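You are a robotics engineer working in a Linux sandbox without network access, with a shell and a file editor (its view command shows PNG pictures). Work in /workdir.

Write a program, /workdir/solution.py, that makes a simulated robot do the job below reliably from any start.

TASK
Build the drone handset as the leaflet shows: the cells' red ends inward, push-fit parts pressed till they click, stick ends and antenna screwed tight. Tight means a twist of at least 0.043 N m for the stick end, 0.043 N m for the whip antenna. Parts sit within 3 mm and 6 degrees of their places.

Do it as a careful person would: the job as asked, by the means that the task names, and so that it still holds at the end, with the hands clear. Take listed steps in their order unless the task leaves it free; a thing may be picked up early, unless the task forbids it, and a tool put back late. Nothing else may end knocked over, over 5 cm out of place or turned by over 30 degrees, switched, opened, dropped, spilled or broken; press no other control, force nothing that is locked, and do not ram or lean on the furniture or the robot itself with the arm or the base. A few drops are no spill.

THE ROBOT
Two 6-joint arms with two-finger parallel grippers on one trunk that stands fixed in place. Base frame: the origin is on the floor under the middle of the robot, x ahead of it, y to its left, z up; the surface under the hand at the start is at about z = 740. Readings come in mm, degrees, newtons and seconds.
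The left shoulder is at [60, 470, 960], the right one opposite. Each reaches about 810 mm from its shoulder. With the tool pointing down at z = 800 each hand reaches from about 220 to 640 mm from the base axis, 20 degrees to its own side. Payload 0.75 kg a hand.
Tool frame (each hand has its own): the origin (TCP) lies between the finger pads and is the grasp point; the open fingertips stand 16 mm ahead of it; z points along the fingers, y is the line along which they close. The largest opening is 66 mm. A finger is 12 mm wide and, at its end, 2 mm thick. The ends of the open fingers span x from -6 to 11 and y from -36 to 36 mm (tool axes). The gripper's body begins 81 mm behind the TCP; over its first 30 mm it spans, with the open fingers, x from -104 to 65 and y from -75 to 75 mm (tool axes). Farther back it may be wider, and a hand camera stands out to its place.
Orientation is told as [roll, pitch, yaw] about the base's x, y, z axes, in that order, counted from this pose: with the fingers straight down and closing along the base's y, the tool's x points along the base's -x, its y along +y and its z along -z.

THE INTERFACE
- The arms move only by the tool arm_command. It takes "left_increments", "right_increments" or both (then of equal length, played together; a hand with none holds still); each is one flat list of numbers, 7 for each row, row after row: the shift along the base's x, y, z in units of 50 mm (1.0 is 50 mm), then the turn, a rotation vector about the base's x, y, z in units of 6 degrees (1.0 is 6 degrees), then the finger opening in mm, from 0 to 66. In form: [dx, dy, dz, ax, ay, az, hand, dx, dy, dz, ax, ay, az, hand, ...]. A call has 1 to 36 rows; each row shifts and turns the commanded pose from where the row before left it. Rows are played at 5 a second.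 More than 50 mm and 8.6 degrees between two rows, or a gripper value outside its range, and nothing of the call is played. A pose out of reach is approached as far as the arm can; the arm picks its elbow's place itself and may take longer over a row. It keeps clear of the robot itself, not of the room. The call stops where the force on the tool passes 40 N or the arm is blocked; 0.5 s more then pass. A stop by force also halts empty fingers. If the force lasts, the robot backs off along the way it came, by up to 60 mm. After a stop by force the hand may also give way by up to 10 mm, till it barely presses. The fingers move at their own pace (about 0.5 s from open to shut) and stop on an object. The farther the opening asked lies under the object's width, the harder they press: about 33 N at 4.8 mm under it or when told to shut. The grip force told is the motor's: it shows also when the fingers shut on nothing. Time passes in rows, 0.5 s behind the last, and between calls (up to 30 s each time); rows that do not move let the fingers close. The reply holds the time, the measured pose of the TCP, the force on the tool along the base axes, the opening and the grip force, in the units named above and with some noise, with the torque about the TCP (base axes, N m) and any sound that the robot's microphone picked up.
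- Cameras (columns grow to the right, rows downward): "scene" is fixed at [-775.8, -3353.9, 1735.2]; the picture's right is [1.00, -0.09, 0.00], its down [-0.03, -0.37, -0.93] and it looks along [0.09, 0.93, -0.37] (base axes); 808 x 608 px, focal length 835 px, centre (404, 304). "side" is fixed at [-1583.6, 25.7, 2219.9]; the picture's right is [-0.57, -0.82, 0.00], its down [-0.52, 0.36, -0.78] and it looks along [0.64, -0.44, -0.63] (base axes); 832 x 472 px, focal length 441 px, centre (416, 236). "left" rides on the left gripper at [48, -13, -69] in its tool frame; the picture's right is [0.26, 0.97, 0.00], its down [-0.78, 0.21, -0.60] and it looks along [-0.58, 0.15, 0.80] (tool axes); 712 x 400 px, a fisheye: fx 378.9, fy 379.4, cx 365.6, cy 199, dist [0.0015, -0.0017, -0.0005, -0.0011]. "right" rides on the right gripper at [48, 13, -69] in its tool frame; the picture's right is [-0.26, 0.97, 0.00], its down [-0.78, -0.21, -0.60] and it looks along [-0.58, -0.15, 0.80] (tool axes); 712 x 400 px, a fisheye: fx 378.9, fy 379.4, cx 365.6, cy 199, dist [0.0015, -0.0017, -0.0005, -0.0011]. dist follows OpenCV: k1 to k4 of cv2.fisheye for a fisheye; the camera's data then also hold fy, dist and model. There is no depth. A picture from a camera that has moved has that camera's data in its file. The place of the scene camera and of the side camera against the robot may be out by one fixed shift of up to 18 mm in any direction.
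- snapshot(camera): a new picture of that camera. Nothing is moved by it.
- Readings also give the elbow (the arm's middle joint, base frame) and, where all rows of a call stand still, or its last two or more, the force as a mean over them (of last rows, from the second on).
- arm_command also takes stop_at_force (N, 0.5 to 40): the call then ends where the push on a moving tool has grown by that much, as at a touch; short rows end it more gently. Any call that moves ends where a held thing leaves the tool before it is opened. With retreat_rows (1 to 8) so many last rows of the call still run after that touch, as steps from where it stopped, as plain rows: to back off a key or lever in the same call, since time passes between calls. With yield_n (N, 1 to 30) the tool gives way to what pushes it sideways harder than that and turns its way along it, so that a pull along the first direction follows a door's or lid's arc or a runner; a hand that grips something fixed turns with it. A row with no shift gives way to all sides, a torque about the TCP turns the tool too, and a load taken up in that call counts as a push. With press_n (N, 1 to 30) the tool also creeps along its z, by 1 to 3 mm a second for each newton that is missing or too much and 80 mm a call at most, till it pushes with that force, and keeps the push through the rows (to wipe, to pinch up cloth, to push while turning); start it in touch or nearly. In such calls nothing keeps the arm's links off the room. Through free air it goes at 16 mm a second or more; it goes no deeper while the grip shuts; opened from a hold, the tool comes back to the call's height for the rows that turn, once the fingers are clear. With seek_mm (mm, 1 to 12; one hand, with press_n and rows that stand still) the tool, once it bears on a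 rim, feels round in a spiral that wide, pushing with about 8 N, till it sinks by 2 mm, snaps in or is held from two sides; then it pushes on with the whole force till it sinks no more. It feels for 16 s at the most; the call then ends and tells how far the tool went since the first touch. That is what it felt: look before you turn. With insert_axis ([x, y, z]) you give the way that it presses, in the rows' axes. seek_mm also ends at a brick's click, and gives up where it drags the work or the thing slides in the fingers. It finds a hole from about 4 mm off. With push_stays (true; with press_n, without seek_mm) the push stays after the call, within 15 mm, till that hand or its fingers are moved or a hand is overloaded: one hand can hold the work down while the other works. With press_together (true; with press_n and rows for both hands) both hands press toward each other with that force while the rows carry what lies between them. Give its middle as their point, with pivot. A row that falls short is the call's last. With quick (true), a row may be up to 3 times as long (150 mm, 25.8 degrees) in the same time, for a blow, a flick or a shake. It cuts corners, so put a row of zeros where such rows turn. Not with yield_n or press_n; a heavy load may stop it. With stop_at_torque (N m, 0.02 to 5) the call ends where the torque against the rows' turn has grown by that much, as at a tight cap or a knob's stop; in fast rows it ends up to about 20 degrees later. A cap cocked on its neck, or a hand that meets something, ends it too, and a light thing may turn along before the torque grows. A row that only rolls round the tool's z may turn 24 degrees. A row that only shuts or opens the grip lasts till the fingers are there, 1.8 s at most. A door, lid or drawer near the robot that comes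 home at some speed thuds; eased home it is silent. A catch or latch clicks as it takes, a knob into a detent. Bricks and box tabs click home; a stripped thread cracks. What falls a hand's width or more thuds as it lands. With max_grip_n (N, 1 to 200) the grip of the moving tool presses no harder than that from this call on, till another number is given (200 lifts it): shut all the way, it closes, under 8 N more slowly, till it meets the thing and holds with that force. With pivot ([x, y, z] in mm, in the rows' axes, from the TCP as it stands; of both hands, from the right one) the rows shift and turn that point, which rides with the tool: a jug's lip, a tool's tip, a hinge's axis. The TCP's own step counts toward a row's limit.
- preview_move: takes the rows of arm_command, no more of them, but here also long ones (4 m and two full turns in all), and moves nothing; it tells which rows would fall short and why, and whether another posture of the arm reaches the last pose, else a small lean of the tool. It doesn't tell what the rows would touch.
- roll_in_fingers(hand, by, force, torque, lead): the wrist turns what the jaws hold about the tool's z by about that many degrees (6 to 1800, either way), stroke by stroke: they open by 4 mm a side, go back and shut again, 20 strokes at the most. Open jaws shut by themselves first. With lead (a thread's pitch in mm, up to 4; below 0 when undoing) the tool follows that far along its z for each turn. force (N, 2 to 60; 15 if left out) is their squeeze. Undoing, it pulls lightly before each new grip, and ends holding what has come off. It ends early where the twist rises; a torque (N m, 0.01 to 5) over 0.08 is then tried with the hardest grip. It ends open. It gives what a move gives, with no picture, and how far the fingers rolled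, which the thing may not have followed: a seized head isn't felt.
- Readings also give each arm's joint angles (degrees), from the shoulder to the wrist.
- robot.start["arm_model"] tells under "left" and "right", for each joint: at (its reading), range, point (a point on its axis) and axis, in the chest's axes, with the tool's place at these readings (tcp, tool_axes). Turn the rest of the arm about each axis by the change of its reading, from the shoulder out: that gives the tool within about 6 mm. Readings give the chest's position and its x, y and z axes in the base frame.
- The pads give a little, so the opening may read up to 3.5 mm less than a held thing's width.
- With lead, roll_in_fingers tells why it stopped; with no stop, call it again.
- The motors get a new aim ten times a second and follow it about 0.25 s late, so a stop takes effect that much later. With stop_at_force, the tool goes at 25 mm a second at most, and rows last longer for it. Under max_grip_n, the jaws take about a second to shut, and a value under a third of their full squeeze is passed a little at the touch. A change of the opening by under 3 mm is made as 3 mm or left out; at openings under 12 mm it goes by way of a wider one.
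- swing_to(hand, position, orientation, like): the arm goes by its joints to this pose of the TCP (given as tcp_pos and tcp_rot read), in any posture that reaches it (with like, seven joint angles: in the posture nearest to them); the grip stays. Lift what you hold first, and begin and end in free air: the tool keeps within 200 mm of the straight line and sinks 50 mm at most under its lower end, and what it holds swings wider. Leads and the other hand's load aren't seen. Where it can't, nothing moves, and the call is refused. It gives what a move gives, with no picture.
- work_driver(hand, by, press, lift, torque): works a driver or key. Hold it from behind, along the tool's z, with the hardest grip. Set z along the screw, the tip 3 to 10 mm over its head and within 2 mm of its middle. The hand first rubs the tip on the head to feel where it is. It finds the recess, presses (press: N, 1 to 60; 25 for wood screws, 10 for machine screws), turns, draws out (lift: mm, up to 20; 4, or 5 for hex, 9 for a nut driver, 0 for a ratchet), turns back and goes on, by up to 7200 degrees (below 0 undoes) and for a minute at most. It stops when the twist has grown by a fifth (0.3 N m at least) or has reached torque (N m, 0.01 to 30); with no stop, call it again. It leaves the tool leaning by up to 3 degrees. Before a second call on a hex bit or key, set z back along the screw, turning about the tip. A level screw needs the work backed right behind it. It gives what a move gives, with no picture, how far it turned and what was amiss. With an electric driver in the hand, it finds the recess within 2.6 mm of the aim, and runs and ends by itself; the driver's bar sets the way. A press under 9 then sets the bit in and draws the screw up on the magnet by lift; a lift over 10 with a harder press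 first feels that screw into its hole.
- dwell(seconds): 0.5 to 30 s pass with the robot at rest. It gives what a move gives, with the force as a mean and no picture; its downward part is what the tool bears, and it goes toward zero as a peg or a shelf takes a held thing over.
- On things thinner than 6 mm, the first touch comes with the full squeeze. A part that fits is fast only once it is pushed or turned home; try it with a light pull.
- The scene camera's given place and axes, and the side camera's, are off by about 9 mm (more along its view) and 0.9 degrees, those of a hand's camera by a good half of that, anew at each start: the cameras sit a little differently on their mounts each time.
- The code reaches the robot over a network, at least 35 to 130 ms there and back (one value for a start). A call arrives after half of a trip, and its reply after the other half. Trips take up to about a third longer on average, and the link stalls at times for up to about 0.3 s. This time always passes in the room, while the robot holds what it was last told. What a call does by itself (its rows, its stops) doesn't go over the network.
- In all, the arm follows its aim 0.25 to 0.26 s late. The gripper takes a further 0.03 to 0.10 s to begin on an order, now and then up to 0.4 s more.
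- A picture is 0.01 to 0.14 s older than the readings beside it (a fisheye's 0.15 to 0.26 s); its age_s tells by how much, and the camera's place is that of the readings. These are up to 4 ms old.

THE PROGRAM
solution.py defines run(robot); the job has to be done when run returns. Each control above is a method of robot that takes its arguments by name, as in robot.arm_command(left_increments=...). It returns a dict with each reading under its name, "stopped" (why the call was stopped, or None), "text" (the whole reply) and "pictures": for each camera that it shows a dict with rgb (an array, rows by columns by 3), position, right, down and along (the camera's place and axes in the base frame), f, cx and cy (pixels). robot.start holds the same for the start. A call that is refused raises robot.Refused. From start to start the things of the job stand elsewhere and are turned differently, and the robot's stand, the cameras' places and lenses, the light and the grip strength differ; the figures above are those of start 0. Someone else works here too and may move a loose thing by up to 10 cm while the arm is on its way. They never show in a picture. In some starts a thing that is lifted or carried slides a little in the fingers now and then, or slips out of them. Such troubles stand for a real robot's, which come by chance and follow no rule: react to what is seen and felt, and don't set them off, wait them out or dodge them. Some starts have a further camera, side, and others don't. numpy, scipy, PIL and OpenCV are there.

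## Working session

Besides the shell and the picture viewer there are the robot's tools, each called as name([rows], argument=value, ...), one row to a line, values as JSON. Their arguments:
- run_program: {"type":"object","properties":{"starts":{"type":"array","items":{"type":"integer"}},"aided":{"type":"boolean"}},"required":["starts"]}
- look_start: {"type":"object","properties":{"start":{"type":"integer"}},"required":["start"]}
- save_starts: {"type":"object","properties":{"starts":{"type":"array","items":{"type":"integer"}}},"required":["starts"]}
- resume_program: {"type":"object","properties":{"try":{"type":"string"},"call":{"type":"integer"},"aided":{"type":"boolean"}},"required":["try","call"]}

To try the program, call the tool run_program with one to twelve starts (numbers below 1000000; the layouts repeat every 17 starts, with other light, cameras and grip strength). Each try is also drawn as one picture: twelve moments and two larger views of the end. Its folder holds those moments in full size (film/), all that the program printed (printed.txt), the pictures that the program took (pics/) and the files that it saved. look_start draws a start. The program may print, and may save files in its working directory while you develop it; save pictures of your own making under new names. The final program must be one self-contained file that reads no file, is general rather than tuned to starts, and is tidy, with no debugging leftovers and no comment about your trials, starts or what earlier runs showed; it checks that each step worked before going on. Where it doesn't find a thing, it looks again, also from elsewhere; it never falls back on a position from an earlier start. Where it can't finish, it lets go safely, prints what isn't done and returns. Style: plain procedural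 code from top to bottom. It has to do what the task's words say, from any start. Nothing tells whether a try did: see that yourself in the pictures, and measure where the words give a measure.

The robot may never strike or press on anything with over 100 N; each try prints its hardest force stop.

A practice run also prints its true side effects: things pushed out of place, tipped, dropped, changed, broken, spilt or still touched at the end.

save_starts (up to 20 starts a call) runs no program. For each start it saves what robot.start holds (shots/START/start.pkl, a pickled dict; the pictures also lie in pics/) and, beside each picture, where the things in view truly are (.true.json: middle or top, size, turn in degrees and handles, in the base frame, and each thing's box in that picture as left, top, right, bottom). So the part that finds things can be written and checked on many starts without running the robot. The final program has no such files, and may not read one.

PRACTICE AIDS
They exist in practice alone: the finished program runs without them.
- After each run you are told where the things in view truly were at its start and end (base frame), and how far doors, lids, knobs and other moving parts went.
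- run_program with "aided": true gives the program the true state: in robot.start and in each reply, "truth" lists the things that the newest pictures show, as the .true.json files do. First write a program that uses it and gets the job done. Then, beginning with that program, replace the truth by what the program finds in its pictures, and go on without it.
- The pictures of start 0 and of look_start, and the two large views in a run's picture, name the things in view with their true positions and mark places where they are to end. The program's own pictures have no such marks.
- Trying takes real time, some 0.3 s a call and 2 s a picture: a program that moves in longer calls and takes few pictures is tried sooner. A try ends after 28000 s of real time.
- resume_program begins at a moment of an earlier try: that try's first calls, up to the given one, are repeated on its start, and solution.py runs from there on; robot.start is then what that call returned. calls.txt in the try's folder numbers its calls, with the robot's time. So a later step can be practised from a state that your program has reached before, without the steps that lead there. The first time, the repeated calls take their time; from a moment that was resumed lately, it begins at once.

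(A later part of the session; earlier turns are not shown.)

View /tmp/m2.jpg

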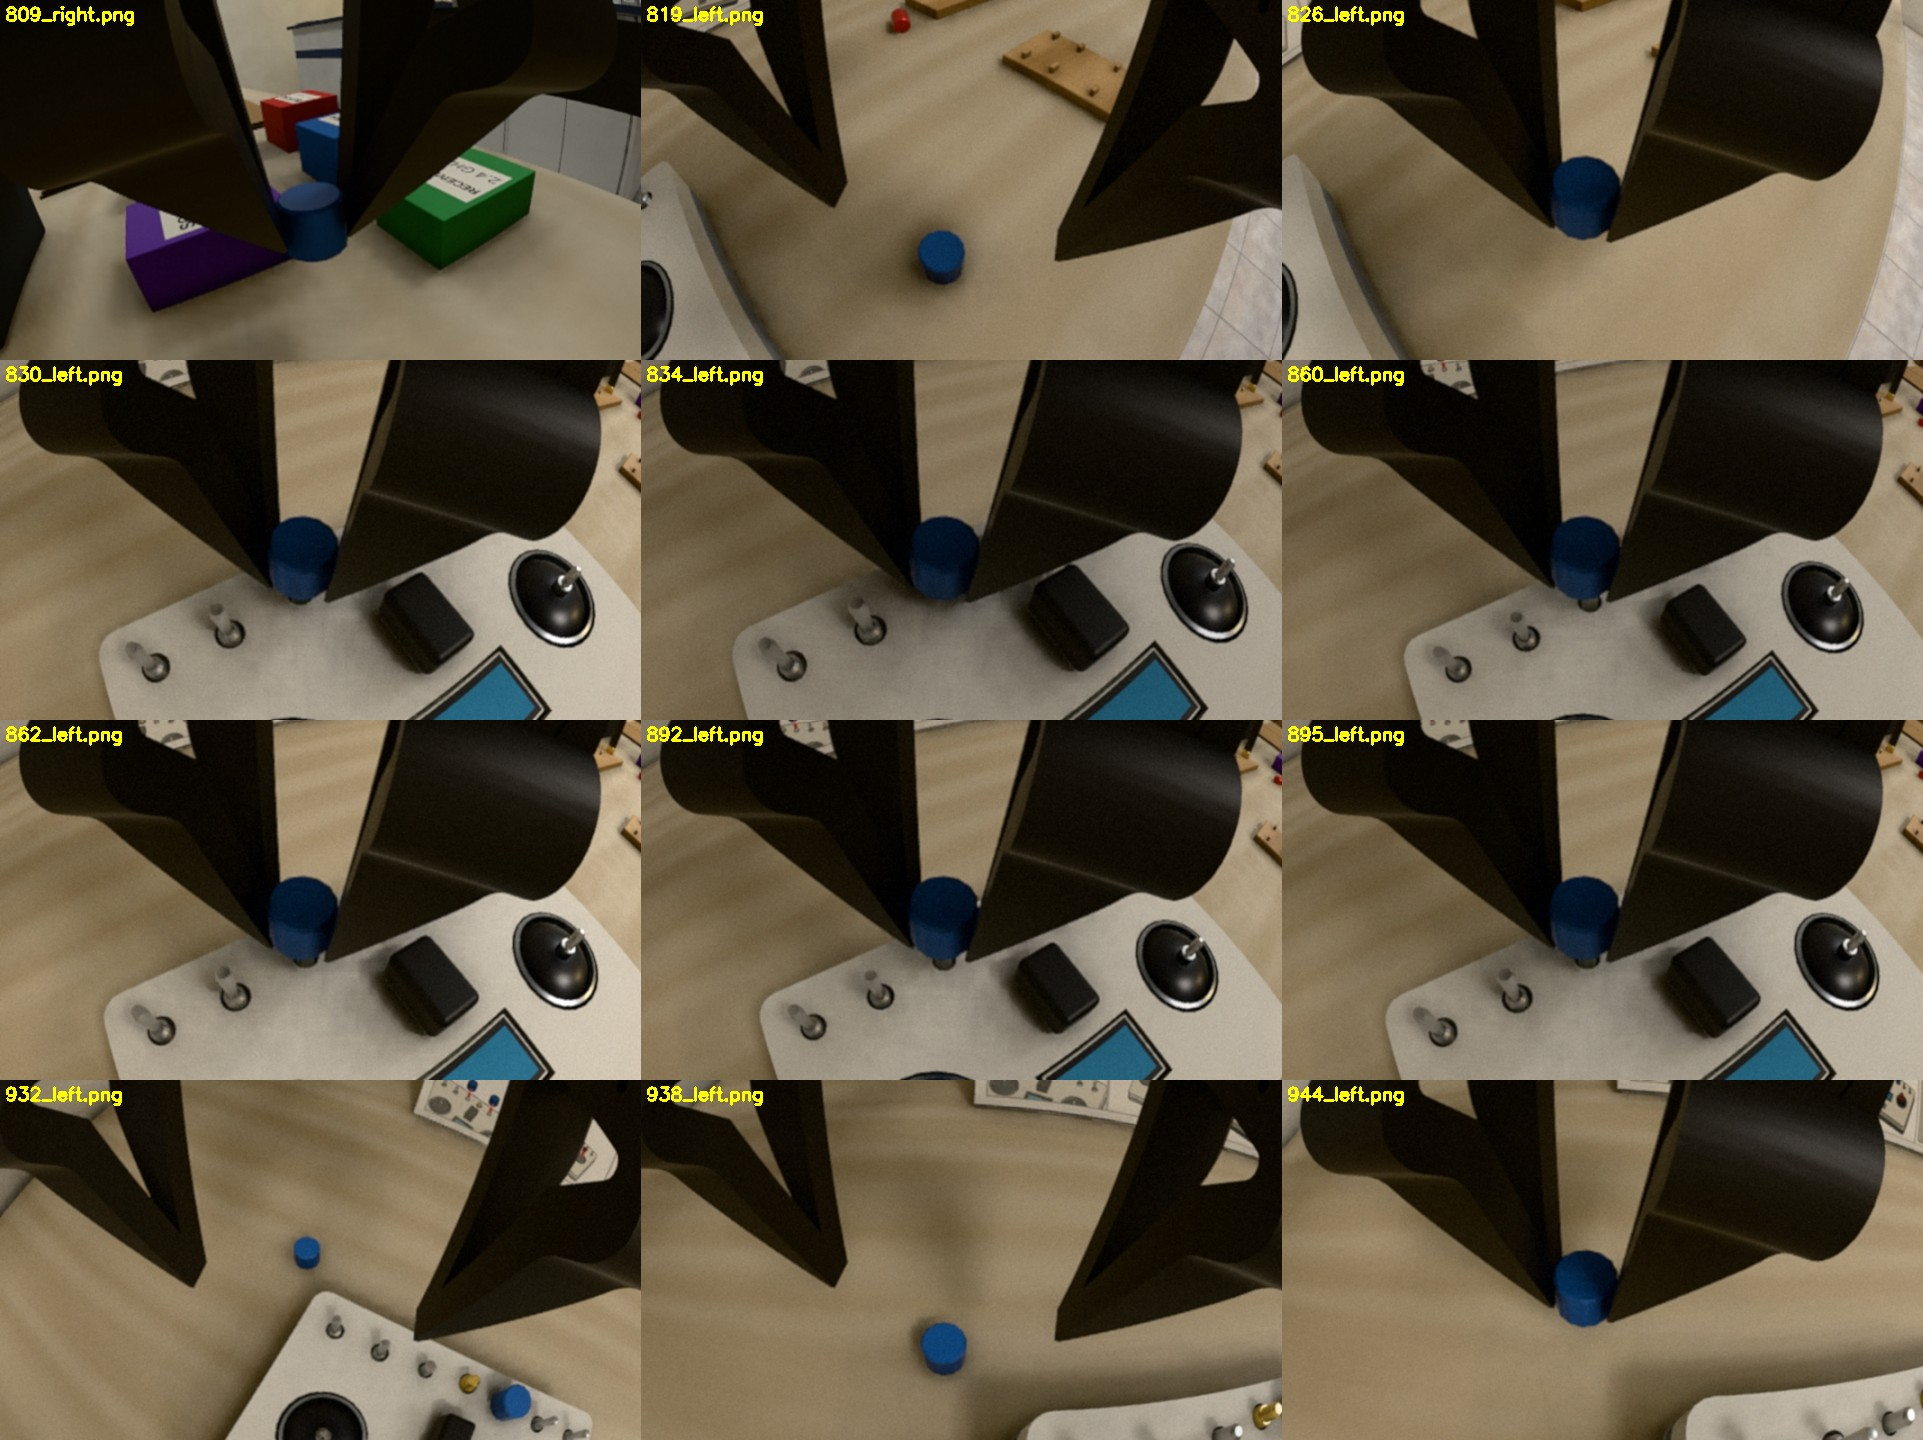

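```bash
cd /workdir && ls && wc -l src/*.py solution.py && cmp solution.py builds/sol_046.py && echo same && cat src/70_map.py
```

```text
builds
dev
go
mont
pics
pm
runs
shots
solution.py
src
src_bak1
src_bak2
src_bak3
src_bak4
start0
tq
tr
ts
up.py
v
   177 src/10_geometry.py
   171 src/20_models.py
    88 src/25_parts.py
   211 src/30_vision.py
   176 src/40_motion.py
   107 src/50_calibration.py
    65 src/60_survey.py
   205 src/65_detect.py
   106 src/70_map.py
   160 src/72_strays.py
   263 src/75_plan.py
   170 src/80_handle.py
   248 src/82_fit.py
    69 src/85_shell.py
   176 src/90_main.py
  2367 solution.py
  4759 total
same


# ---------------------------------------------------------------- what is in the way

MAP_ORIGIN, MAP_SIZE = np.array([150, -560]), (760, 1320)
RACK_HEIGHT, TALLEST = 11, 85


def seen_at(view, mask, cells, level):
    """What a mask over a view holds for the points this high above these places on the table; 0 outside the picture."""
    pixels = project(apply(inv(camera_pose(view)), np.c_[cells, np.full(len(cells), world.table + level)]))
    pixels = np.clip(pixels.round().astype(int) + 1, 0, [WIDTH + 1, HEIGHT + 1])
    return np.pad(mask, 1)[pixels[:, 1], pixels[:, 0]]


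def map_racks(views, cells):
    """Heights of the wooden racks: the rectangles that most views, earlier ones included, show as wood from foot to top."""
    world.wood = np.clip(world.wood, -3, 3)
    for view in views:
        vote = view.free * (3 * (view.hues == HUES.index("wood")) - 2 * (view.hues == HUES.index("table"))) / 3
        near = norm(cells - camera_pose(view)[:2, 3], axis=-1) < 380
        world.wood[:, near] += [seen_at(view, vote, cells[near], level) for level in (1, RACK_HEIGHT - 1)]
    wood = cv2.morphologyEx((world.wood.min(0) > 0.5).astype(np.uint8), cv2.MORPH_OPEN, np.ones((7, 7)))
    heights = np.zeros(wood.shape, np.float32)
    for contour in cv2.findContours(wood, cv2.RETR_EXTERNAL, cv2.CHAIN_APPROX_SIMPLE)[0]:
        corners = cv2.boxPoints(cv2.minAreaRect(contour))
        area = cv2.contourArea(contour)
        if area > 400 and cells[tuple(contour[0, 0, ::-1])][0] > 275:
            cv2.fillPoly(heights, [corners.round().astype(np.int32) if area > 0.65 * cv2.contourArea(corners) else contour],
                         RACK_HEIGHT)
    return heights


def map_clutter(views):
    """Heights of everything but the parts, per square millimetre: what no view shows to be free counts as filled."""
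    cells = np.moveaxis(np.mgrid[:MAP_SIZE[0]:2, :MAP_SIZE[1]:2], 0, -1) + MAP_ORIGIN + 0.5
    if world.clutter is None:
        world.clutter, world.wood = np.full(MAP_SIZE, TALLEST, np.float32), np.zeros((2, *cells.shape[:2]))
    heights = world.clutter[::2, ::2].copy()
    for view in views:
        to_camera = inv(camera_pose(view))
        bare = view.hues == HUES.index("table")
        bare |= np.any([silhouette(solids, to_camera @ pose, 4) for solids, pose in known_solids()], axis=0)
        low = bare | (view.hues == HUES.index("wood"))
        bare, low = (cv2.erode(cv2.medianBlur((mask & view.free).astype(np.uint8), 5), np.ones((5, 5))) for mask in (bare, low))
        near = norm(cells - camera_pose(view)[:2, 3], axis=-1) < 380
        for level in (0, 5, RACK_HEIGHT, 18, 26, 36, 48, 62):
            open_ = near & (heights > level)
            free = seen_at(view, bare if level < RACK_HEIGHT else low, cells[open_], level)
            heights[open_] = np.where(free, level, heights[open_])
    heights[cells[..., 0] < np.where(cells[..., 1] > -370, 278, 262)] = 0
    heights = np.maximum(cv2.medianBlur(heights, 3), map_racks(views, cells))
    world.clutter = np.kron(heights, np.ones((2, 2), np.float32))


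def stamp(heights, solids, pose):
    """Raises a height map to the tops of these solids."""
    for solid in solids:
        points = apply(pose, solid.starts)
        cells = np.clip(points[:, :2] - MAP_ORIGIN, 0, np.array(MAP_SIZE) - 1)
        low, high = cells.min(0).astype(int), cells.max(0).astype(int) + 2
        window = heights[low[0]:high[0], low[1]:high[1]]
        hull = cv2.convexHull(((cells - low)[:, ::-1] * 16).astype(np.int32))
        top = cv2.fillConvexPoly(np.zeros_like(window), hull, points[:, 2].max() - world.table, cv2.LINE_4, 4)
        np.maximum(window, top, out=window)


def height_map(*without):
    """Heights above the table of everything that stands on it, except for these parts."""
    heights = world.clutter.copy()
    for solids, pose in known_solids(*without):
        stamp(heights, solids, pose)
    return heights


def widened(heights, radius):
    return cv2.dilate(heights, cv2.getStructuringElement(cv2.MORPH_ELLIPSE, (2 * radius + 1, 2 * radius + 1)))


def height_at(heights, spots):
    cells = np.clip((spots[..., :2] - MAP_ORIGIN).round().astype(int), 0, np.array(MAP_SIZE) - 1)
    return heights[cells[..., 0], cells[..., 1]]


def headroom(heights, poses, points):
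    """For each of a stack of poses: how high the lowest of these points stays above a height map."""
    spots = placed(poses, points)
    return (spots[..., 2] - world.table - height_at(heights, spots)).min(1)


def some_points(kind):
    return MODELS[kind].points[::len(MODELS[kind].points) // 150 + 1]


def finger_points(gap):
    """Points on the two fingers, in the tool frame."""
    back, along, out, side = np.meshgrid([0, 2, 4, 7, 10, 14, 19, 25, 32, 40, 50, 62], np.linspace(0, 1, 5), [0, 1], [-1, 1])
    return np.stack([-1.5 - 0.355 * back + along * (11 + 0.55 * back),
                     side * (gap / 2 + 0.1 * back + out * (1.6 + 0.36 * back)), 15 - back], -1).reshape(-1, 3)


BODY_POINTS = np.array([(x, y, z) for x, z in ((-36, -84), (-24, -63), (-8, -63), (8, -63), (24, -63), (34, -84))
                        for y in np.linspace(-76, 76, 13)]
                       + [(x, y, -102) for x in (-34, -17, 0, 17, 34) for y in (-76, 76)]
                       + [(x, y, z) for x, z in ((46, -76), (56, -72), (66, -81), (-50, -100), (-64, -100), (-78, -97),
                                                 (-91, -95), (-104, -95)) for y in range(-30, 31, 12)], float)
```

```bash
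cd /workdir && cat src/72_strays.py src/90_main.py
```

```text
# ---------------------------------------------------------------- finding a part that has gone astray

WOOD = (0.57, 0.44, 0.24)
TABLE_EDGE = 252


def surface(kind):
    """Points spread over the outside of a kind of part, with their normals and the index of their colours."""
    solids, corners, chance = SOLIDS[kind], MODELS[kind].points, np.random.default_rng(0)
    colours, found = sorted({solid.colour for solid in solids}), []
    for eye in 400 * unit(chance.normal(size=(80, 3))):
        directions = unit(chance.uniform(corners.min(0), corners.max(0), (3, 3)) - eye)
        found += [np.r_[eye + distance * direction, normal, colours.index(solids[k].colour)]
                  for direction, distance, k, normal in zip(directions, *cast(solids, eye, directions)) if k >= 0]
    found = np.array(found)[:140]
    return Record(points=found[:, :3], normals=found[:, 3:6], index=found[:, 6].astype(int), colours=colours)


def lit(colours, rise):
    """How colours look on faces whose normals rise that much; upright faces get their light from the table."""
    share = np.clip(rise, 0, 1)[..., None]
    return share * (0.9 * colours - 0.03) + (1 - share) * (colours * [0.5, 0.47, 0.38] + [0.035, 0.02, -0.01])


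def unlike(image, colour):
    """How far, from 0 to 1, each pixel is from a colour that may be in light or in shade, which is warmer."""
    wanted = np.log(np.asarray(colour) + 0.05)
    ratio = np.log(np.maximum(image, 0) + 0.05) - wanted
    light = ratio.mean(-1)
    tint = (ratio + light[..., None] * [0.1, 0.03, -0.13]).std(-1)
    squares = ((tint / (0.02 + 0.2 * wanted.std(-1) + 0.012 / np.exp(wanted.mean(-1)))) ** 2
               + (light / np.where(light > 0, 0.45, 0.6)) ** 2)
    return squares / (squares + 1.5)


def evidence(view, colours, others):
    """For every second pixel: how much better each colour explains it than these solids do, and their distance."""
    pixels, camera = np.moveaxis(np.mgrid[:HEIGHT:2, :WIDTH:2][::-1], 0, -1), camera_pose(view)
    distance, which, normal = (values.reshape(pixels.shape[:2] + values.shape[1:]) for values in
                               cast(others, camera[:3, 3], rays(pixels.reshape(-1, 2)) @ camera[:3, :3].T))
    expected = np.where(which[..., None] < 0, TABLE, lit(np.array([s.colour for s in others] + [TABLE])[which], normal[..., 2]))
    image = cv2.GaussianBlur(view.image, (0, 0), 0.8)[::2, ::2]
    known = np.min([unlike(image, np.roll(expected, shift, (0, 1))) for shift in itertools.product((-1, 0, 1), repeat=2)], 0)
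    known = np.where(which < 0, np.minimum(known, unlike(image, WOOD)), known)
    counted = view.free[::2, ::2] & (on_plane(view, pixels, 0)[..., 0] > TABLE_EDGE)
    own = np.min([[unlike(image, lit(np.array(colour), rise)) for colour in colours] for rise in (0, 0.5, 1)], 0)
    gains = np.pad((known - own - 0.05) * counted, ((0, 0), (1, 1), (1, 1)))
    return Record(to_camera=inv(camera), gains=gains, distances=np.pad(distance, 1))


def support(skin, clues, poses):
    """For each of a stack of poses of a part: how much evidence its outside covers in the views."""
    total = 0
    for clue in clues:
        in_camera = clue.to_camera @ poses
        points = placed(in_camera, skin.points)
        distances = norm(points, axis=2)
        facing = np.maximum(0, -(skin.normals @ np.swapaxes(in_camera[:, :3, :3], 1, 2) * points).sum(2) / distances)
        column, row = np.clip(project(points) / 2 + 1.5, 0, [WIDTH // 2 + 1, HEIGHT // 2 + 1]).astype(int).T
        gains = clue.gains[skin.index, row.T, column.T] * (distances < clue.distances[row.T, column.T] + 3)
        total = total + 4 * (facing * gains).mean(1)
    return total / len(clues)


def likely_poses(part, skin, clues):
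    """Poses of a part, resting on something near where it was, that the colours in the views speak for."""
    heights, bare, chance = height_map(part), np.zeros(MAP_SIZE), np.random.default_rng(0)
    middle, extent = skin.points.mean(0), some_points(part.kind)[::2]

    def rated(rotations, middles):
        poses = np.tile(np.eye(4), (len(middles), 1, 1))
        poses[:, :3, :3], poses[:, :3, 3] = rotations, middles - rotations @ middle
        free = headroom(heights, poses, extent)
        poses[:, 2, 3] -= free - np.clip(free, np.maximum(-7, free - headroom(bare, poses, extent)), 1)
        return poses, support(skin, clues, poses) - 0.003 * placed(poses, middle[None])[:, 0, 2]

    resting = np.tile(turn([0 * X, 180 * X, 90 * X, -90 * X, 90 * Y, -90 * Y]), (500, 1, 1))
    tries = [rated(turn(chance.uniform(0, 360, (3000, 1)) * Z) @ turn(chance.normal(0, lean, (3000, 3))) @ resting,
                   middle_of(part) + chance.uniform(-reach, reach, (3000, 3)) * [1, 1, 0] + 99 * Z)
             for lean in (0, 0, 8, 20) for reach in (45, 90, 140)]
    poses, rates = (np.concatenate(column) for column in zip(*tries))
    for count, step in ((600, 4), (300, 3), (150, 2), (100, 1.2), (100, 0.7)):
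        best = np.argsort(-rates)[:count]
        poses, rates = poses[best], rates[best]
        for _ in range(3000 // count * 2):
            changed, new = rated(turn(chance.normal(0, 3 * step, (count, 3))) @ poses[:, :3, :3],
                                 placed(poses, middle[None])[:, 0] + chance.normal(0, step, (count, 3)))
            poses[new > rates], rates = changed[new > rates], np.maximum(new, rates)
    return poses[np.argsort(-rates)]


def same_pose(kind, a, b, millimetres, degrees):
    """Whether a part lies nearly alike at two poses."""
    symmetry = KINDS[kind].symmetry
    if kind == "cell":
        turned_by = angle(a[:3, 0], b[:3, 0])
    else:
        yaw = heading((inv(a) @ b)[:, 0]) * symmetry
        turned_by = max(angle(a[:3, 2], b[:3, 2]), abs((yaw + 180) % 360 - 180) / max(symmetry, 1))
    return norm(apply(a, KINDS[kind].middle) - apply(b, KINDS[kind].middle)) < millimetres and turned_by < degrees


def times_missed(kind, pose):
    """How often a part of this kind could not be taken at about this pose."""
    return sum(same_pose(kind, pose, missed.pose, 5, 15) for missed in world.misses if missed.kind == kind)


def flat_poses(kind, place, views, others):
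    """For each side that a part can lie on: the pose on the table near a place that the edges in a view speak for."""
    view = max(views, key=lambda view: share_in_view(view, kind, frame(place)))
    camera, poses = camera_pose(view), []
    for up in [Z, -Z, X] + [Y] * (KINDS[kind].symmetry in (1, 2)):
        part = Record(kind=kind, pose=laid_down(kind, frame(place - KINDS[kind].middle), up))
        guesses = [inv(camera) @ turned(part, yaw) for yaw in yaws(kind, up)]
        poses += [camera @ pose for _, pose in scan(view, MODELS[kind], guesses, 16, 2.5, others=others)[:1]]
    return poses


def buried(points, solids):
    """The share of these points that lies well inside any of these solids."""
    inside = np.zeros(len(points), bool)
    for solid in solids:
        inside |= (points @ solid.normals.T < solid.levels - 1.5).all(1)
    return inside.mean()


def find_stray(part, views):
    """What these views show to be likeliest for a part that lies anyhow near where it was: a part with its merit."""
    kind, skin, middle = part.kind, surface(part.kind), KINDS[part.kind].middle
    clues = [evidence(view, skin.colours, scenery(middle_of(part), 220, part)) for view in views]
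    props, starts = widened(height_map(part), 3), []
    for pose in likely_poses(part, skin, clues):
        if len(starts) < 10 and not any(same_pose(kind, pose, start, 4, 12) for start in starts):
            starts.append(pose)

    def refined(start):
        others = scenery(apply(start, middle), 90, part)
        pose, fits = fit_views(kind, start, views, others=others)
        found = Record(kind=kind, pose=pose, seat=None, places=part.places)
        whole = sum(outline(view, MODELS[kind], each.in_camera).weights.sum() for view, each in zip(views, fits))
        found.edges = np.mean([each.score for each in fits]) * min(1, sum(each.length for each in fits) / (0.6 * whole + 1))
        found.colours = support(skin, clues, pose[None])[0]
        settle_pose(found)
        propped = height_at(props, apply(pose, skin.points)).max() > 3
        found.merit = found.edges + found.colours - 2 * buried(apply(pose, skin.points), others)
        found.merit += 0.08 if found.flat else 0 if propped else -0.2
        found.merit -= 0.2 * times_missed(kind, pose)
        return found

    place = apply(starts[0], middle)
    starts += [part.pose] + flat_poses(kind, place, views, scenery(place, 90, part))
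    choices = [refined(start) for start in starts]
    for _ in range(3):
        choices = sorted(choices, key=lambda found: -found.merit)[:3]
        choices += [refined(found.pose) for found in choices]
    best = max(choices, key=lambda found: found.merit)
    debug("stray", None, part, views, choices, best)
    return best


# ---------------------------------------------------------------- the job

def take_stock(views):
    find_parts(views)
    map_clutter(views)


def search_table():
    """Looks over the whole table again, from other places than before."""
    world.rounds += 1
    shift = (0, 25, -25, 12, -12)[world.rounds % 5]
    take_stock(look_round("right", shift) + look_round("left", shift))


def free_hands():
    """Sets down whatever the hands still hold."""
    for hand, arm in arms.items():
        for _ in range(3):
            try:
                if arm.holding:
                    move(hand, lifted(hand, tool_pose(hand), 30), speed=12)
                    put_down(hand)
            except Trouble as trouble:
                print("Setting down again:", trouble)
                world.failures.append(world.goal)
        if arm.holding:
            press(hand, [3], 10)
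            release(hand)
            let_go(hand, arm.gap + 13)


def look_for(part):
    """Looks for a part round where it was, and again where it seems to be if that is off to the side."""
    for _ in range(2):
        views = look_about(middle_of(part))
        if views[0].hand == "left" and part.kind != "front shell" and norm((part.pose - world.shell)[:2, 3]) < 150:
            sight_handset(views[0], (5, 18))
            world.shell = levelled(world.shell)
        before, part = part, find_stray(part, views)
        if norm((middle_of(part) - middle_of(before))[:2]) < 45:
            break
    if part.merit > 0.55 and part.edges > 0.2:
        world.parts.append(part)
    take_stock(views)


def recover(part):
    """Forgets where a part was taken to be and looks for it: near there, then in the handset, then all over the table."""
    free_hands()
    world.parts = [other for other in world.parts if other is not part]
    wanted = missing(part.kind)
    look_for(part)
    if missing(part.kind) == wanted:
        part.pose = shifted(world.shell, 20 * Z)
        look_for(part)
    if missing(part.kind) == wanted:
        search_table()


def attempt(step, part, *more):
    """Does a step with a part; tells whether it worked, and finds the part anew if not."""
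    try:
        step(part, *more)
        return True
    except NoGrip:
        return False
    except Trouble as trouble:
        print("Trying again:", trouble)
        debug("TROUBLE", None, trouble)
    world.failures.append(world.goal)
    if not any(arm.holding for arm in arms.values()):
        world.misses.append(Record(kind=part.kind, pose=part.pose))
    recover(part)
    return False


def loose(kind=None):
    return [part for part in world.parts if part.seat is None and kind in (None, part.kind)]


def neighbours(parts):
    """The loose parts that lie close to any of these."""
    return [other for other in loose() for part in parts if other.kind != part.kind
            and norm(middle_of(other) - middle_of(part)) < (150 if other.kind in ("front shell", "antenna") else 75)]


def unstack():
    """Moves the parts that lie on other things to the bare table, and looks at what was under them."""
    for _ in range(8):
        resting = [part for part in loose() if not part.flat and not upright(part) and plan_carrying(part)]
        if not resting:
            return
        part = max(resting, key=lambda part: middle_of(part)[2])
        place = middle_of(part)
        if attempt(carry, part) and any(map(missing, KINDS)):
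            take_stock(look_about(place))


def work_toward(seat):
    """Does the next step toward filling a seat; tells whether it is filled."""
    unstack()
    if not within_reach(seat):
        bring_shell()
    parts = loose(seat.kind)
    ready = cheapest(lambda part: plan_fitting(part, seat), parts)
    if ready:
        return attempt(fit_part, ready, seat)
    movable = cheapest(plan_carrying, parts) or cheapest(plan_carrying, neighbours(parts))
    if movable:
        if movable.kind != seat.kind:
            movable.places.append(middle_of(movable))
        attempt(carry, movable)
    elif cheapest(plan_dragging, parts):
        attempt(drag, cheapest(plan_dragging, parts))
    else:
        search_table()
    return False


def fill(seat):
    """Gets a part of the right kind ready and fits it into this seat."""
    for _ in range(14):
        try:
            if work_toward(seat):
                return
        except (Trouble, ValueError, cv2.error) as trouble:
            print("Going on after:", trouble)
            debug("TROUBLE2", None, trouble)
    raise Trouble("the %s could not be fitted" % seat.kind)


def get_ready():
    """Calibrates the arms and finds everything on the table."""
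    for hand in HANDS:
        find_mount(hand)
    for shift in (0, 25, -25):
        views = look_round("right", shift) + look_round("left", shift)
        sighting = find_shell(views)
        if sighting:
            break
    else:
        raise Trouble("the back shell was not found")
    sightings = [sighting]
    adjust(sightings)
    for hand in HANDS:
        calibrate(hand, sightings)
    debug("views", None, views)
    take_stock(views)


def withdraw():
    """Empties the hands and takes them away from the work."""
    free_hands()
    for hand in HANDS:
        move(hand, *route(hand, parking(hand)), parking(hand), gap=OPEN)


def run(robot):
    seats = list(SEATS)
    begin(robot)
    try:
        get_ready()
        unstack()
        bring_shell()
        while seats:
            fill(seats[0])
            seats.pop(0)
    except (Trouble, robot.Refused) as trouble:
        print("Stopped:", trouble)
    withdraw()
    if seats:
        print("Not fitted:", ", ".join(seat.kind for seat in seats))
    else:
        print("The handset is built" + "".join(", but " + doubt for doubt in world.doubts) + ".")
```

```bash
cd /workdir && cat src/60_survey.py src/65_detect.py src/50_calibration.py
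```

```text
# ---------------------------------------------------------------- survey

def on_plane(view, pixels, height):
    """Where the rays of these pixels meet the level plane that high above the table."""
    camera = camera_pose(view)
    directions = rays(np.asarray(pixels, float)) @ camera[:3, :3].T
    drop = np.minimum(directions[..., 2:], -0.05)
    return camera[:3, 3] + directions * (world.table + height - camera[2, 3]) / drop


def survey_poses(hand, shift=0):
    """Tool poses from which the camera sees this arm's half of the table."""
    columns = (560, 420, 280, 150, 30) if hand == "left" else (-340, -220, -100, 0)
    poses = []
    for x, distance, elevation, ys in ((320, 270, 74, columns), (470, 270, 70, columns[::-1]), (630, 310, 54, columns)):
        for y in ys:
            target = np.array([x + shift, y + shift, world.table])
            choices = [looking(hand, target, distance, 0.6 * heading(target - shoulder(hand)) + shift, elevation - less)
                       for less in range(0, 20, 4)]
            poses += [pose for pose in choices if reachable(hand, pose, 2)][:1]
    return poses


def look_round(hand, shift=0):
    """Pictures of this arm's half of the table."""
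    views = []
    for pose in survey_poses(hand, shift):
        move(hand, pose, gap=OPEN) if views else travel(hand, pose, OPEN)
        views.append(take_view(hand))
    return views


def look_about(place):
    """Pictures of the table round a place, from three sides."""
    hand, target, views = "left" if place[1] > -40 else "right", np.r_[place[:2], world.table], []
    for swing, elevation in ((40, 60), (0, 70), (-40, 60)):
        poses = [looking(hand, target, distance, heading(target - shoulder(hand)) + swing, elevation - less)
                 for distance in (230, 270, 320, 380) for less in range(0, 36, 6)]
        for pose in [pose for pose in poses if reachable(hand, pose, 2)][:1]:
            travel(hand, pose, OPEN)
            views.append(take_view(hand))
    if not views:
        raise Trouble("a place on the table could not be looked at")
    return views


def find_shell(views):
    """Finds the back shell as a large grey patch that its model fits; gives a sighting of it, or None."""
    patches = []
    for view in views:
        red, green, blue = cv2.split(cv2.GaussianBlur(view.image, (0, 0), 2))
        grey = view.free & (blue > 0.9 * red) & (blue < 1.5 * red) & (green < 1.3 * red) & (green > 0.1) & (green < 0.55)
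        grey = cv2.morphologyEx(grey.astype(np.uint8), cv2.MORPH_CLOSE, np.ones((15, 15)))
        for contour in cv2.findContours(grey, cv2.RETR_EXTERNAL, cv2.CHAIN_APPROX_SIMPLE)[0]:
            centre, sides, slant = cv2.minAreaRect(on_plane(view, contour[:, 0], 15)[:, :2].astype(np.float32))
            patches.append((norm(np.sort(sides) - [140, 184]), centre, slant, view))
    for _, centre, slant, view in sorted(patches, key=lambda patch: patch[0])[:6]:
        world.shell = frame((*centre, world.table), slant * Z)
        sighting = sight_shell(view, 20, [quarter + fine for quarter in range(0, 360, 90) for fine in (-4, 0, 4)])
        if sighting:
            world.shell = levelled(camera_pose(view) @ sighting[1].in_camera)
            return sighting
    return None




# ---------------------------------------------------------------- finding the parts

HUES = ("red", "green", "blue", "yellow", "dark", "wood", "table", "white", "grey", "other")


def hues(image):
    """The index in HUES of each pixel."""
    red, green, blue = np.moveaxis(np.maximum(image, 0) + 0.03, -1, 0)
    warm, cool, light = np.log(red / green), np.log(blue / green), np.maximum(np.maximum(red, green), blue)
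    rules = [(warm > 0.65) & (cool > -0.8) & (cool < 0.4) & (light > 0.2),
             (warm < -0.35) & (cool < -0.1) & (light > 0.17),
             (warm < -0.3) & (light > 0.23),
             (cool < -1.15) & (light > 0.28),
             light < 0.25,
             (cool < -0.32) & (warm > 0.17),
             (cool < -0.125) & (np.abs(warm - 0.09) < 0.1),
             (light > 0.66) & (np.abs(cool) < 0.2),
             (np.abs(warm) < 0.2) & (np.abs(cool) < 0.25)]
    return np.select(rules, range(len(rules)), len(rules)).astype(np.uint8)


def patches(view, kind, covered):
    """Places on the table where a view shows a patch like this kind's, each with how unlike it is."""
    spec, camera = KINDS[kind], camera_pose(view)
    mask = ((view.hues == HUES.index(spec.hue)) & view.free & ~covered).astype(np.uint8)
    mask = cv2.morphologyEx(cv2.morphologyEx(mask, cv2.MORPH_OPEN, np.ones((3, 3))), cv2.MORPH_CLOSE, np.ones((7, 7)))
    count, labels, stats, centres = cv2.connectedComponentsWithStats(mask)
    cut = set(labels[cv2.erode(np.pad(view.free[1:-1, 1:-1], 1).astype(np.uint8), np.ones((5, 5))) == 0])
    found = []
    for k in range(1, count):
        place = on_plane(view, centres[k], {"antenna": 50, "display": 21}.get(kind, spec.middle[2] * 0.8))
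        distance = norm(place - camera[:3, 3])
        unlike = abs(np.log(stats[k, cv2.CC_STAT_AREA] * (distance / world.lens.focal[0]) ** 2 / spec.area))
        if unlike < 1.2 and distance < 480 and 215 < place[0] < 830 and -500 < place[1] < 700:
            found.append((unlike + distance / 400 + (k in cut), place, view))
    return found


def hue_match(view, kind, in_camera):
    """How well the part's own colour fills its outline in a view, and ends there."""
    solids, hue = SOLIDS[kind], HUES.index(KINDS[kind].hue)
    inside, near, wide = (silhouette(solids, in_camera, grow) for grow in (0, 3, 7))
    rows, columns = np.nonzero(inside & view.free)
    if len(rows) < 30:
        return 0
    rows, columns = rows[::len(rows) // 400 + 1], columns[::len(rows) // 400 + 1]
    _, which, _ = cast(solids, inv(in_camera)[:3, 3], rays(np.c_[columns, rows]) @ in_camera[:3, :3])
    own = np.r_[hues(np.array([GREY if s.colour == STEEL else s.colour for s in solids])) == hue, False][which]
    filled = (view.hues[rows, columns] == hue)[own].sum() / (own.sum() + 1)
    ring = (view.hues == hue)[wide & ~near & view.free]
    return min(1, filled / 0.7) * (1 - ring.sum() / (len(ring) + 1))


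def share_in_view(view, kind, pose):
    """The share of a part that lies in the free part of a view."""
    pixels = project(apply(inv(camera_pose(view)) @ pose, MODELS[kind].points[::5])).round().astype(int)
    inside = ((pixels >= 0) & (pixels < [WIDTH, HEIGHT])).all(1)
    return view.free[tuple(pixels[inside].T[::-1])].sum() / len(pixels)


def yaws(kind, up):
    """The turns on the table that make a part look different."""
    symmetry = KINDS[kind].symmetry if abs(up[2]) > 0.9 else 2 if kind in BORED else 1
    return np.arange(0, 360 / symmetry, 8 if kind == "front shell" else 12) if symmetry else [0]


def settle_pose(part):
    """Takes a part to lie flat on the table unless it is clearly seen not to."""
    if part.kind == "cell" or (KINDS[part.kind].symmetry == 0 and abs(part.pose[2, 2]) < 0.7):
        axis, top, middle = (X, Z, 9 * Z) if part.kind == "cell" else (Z, X, 0 * Z)
        up = part.pose[2, :3]
        roll = np.degrees(np.arctan2(np.cross(top, up) @ axis, top @ up))
        part.pose = part.pose @ frame(middle, roll * axis) @ frame(-middle)
    up = upper_side(part.pose)
    flat = laid_down(part.kind, part.pose, up)
    rise = apply(part.pose, KINDS[part.kind].middle)[2] - apply(flat, KINDS[part.kind].middle)[2]
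    part.flat = angle(part.pose[:3, :3] @ up, Z) < 6 and rise < 5
    if part.flat:
        part.pose = flat


def right_way_round(kind, sightings):
    """The change that turns a plain round part end for end if these views and poses show its dark bore at the other end."""
    if kind not in BORED:
        return np.eye(4)
    length, radius = BORED[kind]
    ring, votes = np.c_[circle(np.arange(0, 360, 30)), np.zeros(12)], 0
    for (view, in_camera), (height, outward) in itertools.product(sightings, ((0, -1), (length, 1))):
        eye = inv(in_camera)[:3, 3] - height * Z
        pixels = project(apply(in_camera, np.array([1.2 * ring, radius * ring]) + height * Z))
        rows, columns = np.clip(pixels[0].round().astype(int) + 1, 0, [WIDTH + 1, HEIGHT + 1]).T[::-1]
        inner, outer = sample(view.image, pixels).max(2)
        if outward * unit(eye)[2] > 0.4 and np.pad(view.free, 1)[rows, columns].all() and np.median(outer) > 0.12:
            plain = np.clip((np.percentile(inner, 25) / np.median(outer) - 0.75) / 0.2, -1, 1)
            debug("bore", None, outward, float(outward * unit(eye)[2]), float(np.percentile(inner, 25) / np.median(outer)))
            votes += outward * plain * unit(eye)[2] ** 2 / norm(eye)
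    return frame(length * Z, 180 * X) if votes < 0 else np.eye(4)


def fit_views(kind, start, views, **scene):
    """Fits a part to several views together; gives its pose and the fit in each view."""
    pose, prior = start, spread(5, (4, 4, 3), start)
    for span in (7, 1):
        fits = [search(view, MODELS[kind], [inv(camera_pose(view)) @ pose], span, prior, 1.5, 2, (4, 2.5), **scene)
                for view in views]
        sightings = [(camera_pose(view) @ found.in_camera, found.information) for view, found in zip(views, fits)]
        pose = fuse(start, spread(10, 8), sightings, spread(0.7, 1.2))
    return pose @ right_way_round(kind, [(view, found.in_camera) for view, found in zip(views, fits)]), fits


def confirm(kind, start, views):
    """The part that several views show near a pose, with a merit between 0 and 1."""
    pose, fits = fit_views(kind, start, views)
    merits = [found.score * hue_match(view, kind, found.in_camera) for view, found in zip(views, fits)]
    merit = np.mean(sorted(merits)[-3:]) * (1 if len(views) > 1 else 0.9)
    return Record(kind=kind, pose=pose, seat=None, places=[], merit=merit)


def examine(kind, place, view, views, up):
    """Fits a kind of part at a place in one view, and checks it in others; gives the part with its merit."""
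    model, camera = MODELS[kind], camera_pose(view)
    part = Record(kind=kind, pose=laid_down(kind, frame(place - KINDS[kind].middle), up))
    if kind == "antenna" and up[2] > 0.9:
        part.pose = shifted(part.pose, 10 * Z)
    span = 40 if kind == "front shell" else 14
    found = search(view, model, [inv(camera) @ turned(part, yaw) for yaw in yaws(kind, up)], span,
                   spread((3, 3, 10), (8, 8, 1.5), part.pose), 3 if span > 20 else 2, 4)
    part.pose, part.merit = camera @ found.in_camera, 0
    if found.score * hue_match(view, kind, found.in_camera) < 0.22:
        return part
    shares = [share_in_view(other, kind, part.pose) for other in views]
    distances = [norm(camera_pose(other)[:3, 3] - middle_of(part)) for other in views]
    best = sorted(range(len(views)), key=lambda k: distances[k] / (shares[k] ** 2 + 0.01))[:4]
    chosen = [views[k] for k in best if shares[k] > 0.5 and distances[k] < 520] or [view]
    part = confirm(kind, part.pose, chosen)
    if up is X and part.merit < 0.62:
        leaning = [shifted(part.pose @ frame(KINDS[kind].middle, lean * Y) @ frame(-KINDS[kind].middle), 2 * Z)
                   for lean in (-20, 20)]
        part = max([part] + [confirm(kind, pose, chosen) for pose in leaning], key=lambda part: part.merit)
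    return part


def on_table():
    """The parts that no hand holds; those that are fitted lie where the back shell takes them."""
    for part in world.parts:
        if part.seat is not None:
            part.pose = world.shell @ part.seat
    return [part for part in world.parts if all(part is not arm.holding for arm in arms.values())]


def known_solids(*without):
    """The solids of everything that is known to be on the table, but for these parts, each with its pose."""
    parts = [part for part in on_table() if not any(part is other for other in without)]
    return [(SOLIDS["back shell"], world.shell)] + [(SOLIDS[part.kind], part.pose) for part in parts]


def scenery(place, reach, *without):
    """The known solids round a place, but for those of these parts, in the base frame."""
    return [solid for solids, pose in known_solids(*without) for solid in moved(solids, pose)
            if norm(solid.middle - place) < reach + solid.radius]


def missing(kind):
    return sum(seat.kind == kind for seat in SEATS) - sum(part.kind == kind for part in world.parts)


def overlaps(part):
    """Whether the middle of a part lies in something that is already known."""
    for solids, pose in known_solids():
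        point = apply(inv(pose), middle_of(part))
        if any((solid.normals @ point < solid.levels + 2).all() for solid in solids):
            return True
    return False


def find_parts(views):
    """Adds the parts that these views show and that are not known yet to world.parts, the surest first."""
    covered = [np.any([silhouette(solids, inv(camera_pose(view)) @ pose, 3) for solids, pose in known_solids()], axis=0)
               for view in views]
    tried, candidates = [], []

    def accept(least):
        for part in sorted(candidates, key=lambda part: -part.merit):
            if part.merit > least and missing(part.kind) and not overlaps(part):
                settle_pose(part)
                world.parts.append(part)
                for view, mask in zip(views, covered):
                    mask |= silhouette(SOLIDS[part.kind], inv(camera_pose(view)) @ part.pose, 3)

    for sweep, least in enumerate((0.5, 0.42, 0.34)):
        for kind in filter(missing, KINDS):
            seeds = sorted((seed for view, mask in zip(views, covered) for seed in patches(view, kind, mask)),
                           key=lambda seed: seed[0])
            for up in KINDS[kind].ups[:sweep + 1]:
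                budget, near = 3 + 2 * missing(kind), 50 if kind == "front shell" else 10
                for _, place, view in seeds:
                    if budget and missing(kind) and not any(k == kind and u is up and norm(p - place) < near
                                                            for k, u, p in tried):
                        budget -= 1
                        tried.append((kind, up, place))
                        candidates.append(examine(kind, place, view, views, up))
                        accept(0.64)
        accept(least)
# ---------------------------------------------------------------- calibration

NOMINAL_TABLE = 740.0


def begin(robot):
    """Sets up the records of the two arms and the world from the first readings."""
    picture = robot.start["pictures"]["left"]
    world.robot, world.table, world.clutter, world.parts, world.reserved = robot, NOMINAL_TABLE, None, [], []
    world.rounds, world.clicks, world.goal = 0, 0, (None, None)
    world.failures, world.misses, world.doubts = [], [], []
    world.lens = Record(focal=np.array([picture["f"], picture["fy"]]), centre=np.array([picture["cx"], picture["cy"]]),
                        bend=np.r_[np.asarray(picture["dist"])[::-1], 1])
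    for hand in HANDS:
        arms[hand] = Record(offsets=np.zeros(6), shift=np.zeros(3), table_colour=None, opening=OPEN, holding=None)
    note(robot.start)
    for hand, arm in arms.items():
        picture = robot.start["pictures"][hand]
        axes = np.array([picture[key] for key in ("right", "down", "along")]).T
        arm.mount = twist(untwist(inv(tool_pose(hand)) @ frame(picture["position"], axes)))
        anchor(hand)


def find_mount(hand):
    """Finds where the camera sits on the gripper, from the outlines of the fingers at two openings."""
    arm = arms[hand]
    nominal, nothing, sightings = inv(arm.mount), np.zeros((HEIGHT, WIDTH), bool), []
    prior = spread(0.5, 6)
    for gap in (OPEN, 24):
        move(hand, gap=gap, pause=4)
        view = take_view(hand)
        model = make_model(finger_solids(view.gap), 1.5, 0)
        starts = [inv(arm.mount)] if sightings else [shifted(nominal, depth * Z) for depth in range(-12, 13, 3)]
        found = search(view, model, starts, 2 if sightings else 12, prior, 3, 5, (10, 6, 4, 2.5), np.eye(3)[:2],
                       hidden=nothing)
        if found.score < 0.5:
            raise Trouble("the fingers were not recognised in the picture")
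        sightings.append((found.in_camera, found.information))
        arm.mount = inv(fuse(nominal, prior, sightings, spread(0.05, 0.05)))
    arm.finger_mount = arm.mount
    arm.opening = OPEN


def adjust(sightings):
    """Finds the joint offsets, camera mounts, table height and shell pose that explain the sightings best.

    The tool's position is taken to read nearly true in a middle posture; each arm is shifted as a whole to that end.
    """
    shell, middle = world.shell, np.array([0, 18, 102, 0, 60, 0.0])
    of_arm = [1.2, 0.4, 0.4, 3, 2, 3, 0.15, 0.15, 0.15, 0.25, 0.25, 0.4, 1.2, 1.2, 1.2]
    scale = np.r_[of_arm, of_arm, 20, 50, 50, 1.5]

    def misses(values):
        for (hand, arm), own in zip(arms.items(), (values * scale)[:30].reshape(2, 15)):
            arm.offsets, arm.mount = own[:6], twist(own[6:12]) @ arm.finger_mount
            arm.shift = own[12:] + (forward(hand, middle) - forward(hand, middle + arm.offsets))[:3, 3]
        yaw, x, y, z = (values * scale)[30:]
        world.table = NOMINAL_TABLE + z
        world.shell = frame((shell[0, 3] + x, shell[1, 3] + y, world.table), turn(yaw * Z) @ shell[:3, :3])
        seen = np.array([untwist(inv(camera_pose(view) @ found.in_camera) @ world.shell) @ weight
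                         for view, found, weight in sightings])
        return seen, 1 / np.sqrt(1 + (seen ** 2).sum(1, keepdims=True) / 16)

    values, each = np.zeros(len(scale)), np.eye(len(scale))
    for step in range(6):
        seen, trust = misses(values)
        trust = trust if step > 1 else 1
        slopes = np.array([((misses(values + 0.01 * one)[0] - seen) * trust).ravel() / 0.01 for one in each]).T
        values -= np.linalg.solve(slopes.T @ slopes + each, slopes.T @ (seen * trust).ravel() + values)
    misses(values)


def sight_shell(view, span, turns):
    """Looks for the bare back shell near where it is expected; gives a sighting for `adjust`, or None."""
    model, camera = MODELS["back shell"], camera_pose(view)
    poses = [inv(camera) @ world.shell @ frame(rotation=degrees * Z) for degrees in turns]
    found = search(view, model, poses, span, spread(4, 15), 3 if span > 10 else 2, 4 if span > 10 else 1, (12, 7, 4))
    found = fit(view, model, found.in_camera, spread(10, 30), (3, 2.5))
    if found.score < 0.42 or found.length < 150:
        return None
    weight = np.linalg.cholesky(inv(inv(found.information) + inv(spread(0.12, 0.4))))
    return Record(hand=view.hand, joints=view.joints), found, weight


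def calibrate(hand, sightings):
    """Looks at the back shell in many postures, and adjusts the calibration after each."""
    count = 0
    for nearest, swing, elevation, roll in ((300, 0, 50, 0), (260, -35, 45, 15), (240, 40, 45, -15), (250, 0, 30, 0),
                                            (200, 0, 72, 0), (200, -80, 55, -15), (200, 80, 55, 15), (200, 130, 65, 0),
                                            (200, -130, 65, 0), (280, 20, 35, 25), (300, -20, 65, -25),
                                            (280, -15, 35, -25)):
        target = world.shell[:3, 3] + 10 * Z
        poses = [looking(hand, target, distance, heading(target - shoulder(hand)) + swing, elevation, roll)
                 for distance in range(nearest, 420, 20)]
        poses = [pose for pose in poses if reachable(hand, pose, 3) and pose[2, 3] > world.table + 105]
        if not poses:
            continue
        move(hand, poses[0]) if count else travel(hand, poses[0])
        sighting = sight_shell(take_view(hand), 40 if count < 3 else 10, (-4, 0, 4) if count < 3 else (0,))
        if sighting:
            count += 1
            sightings.append(sighting)
            adjust(sightings)
    if count < 2:
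        raise Trouble("the back shell was not seen well enough to calibrate the %s arm" % hand)
```

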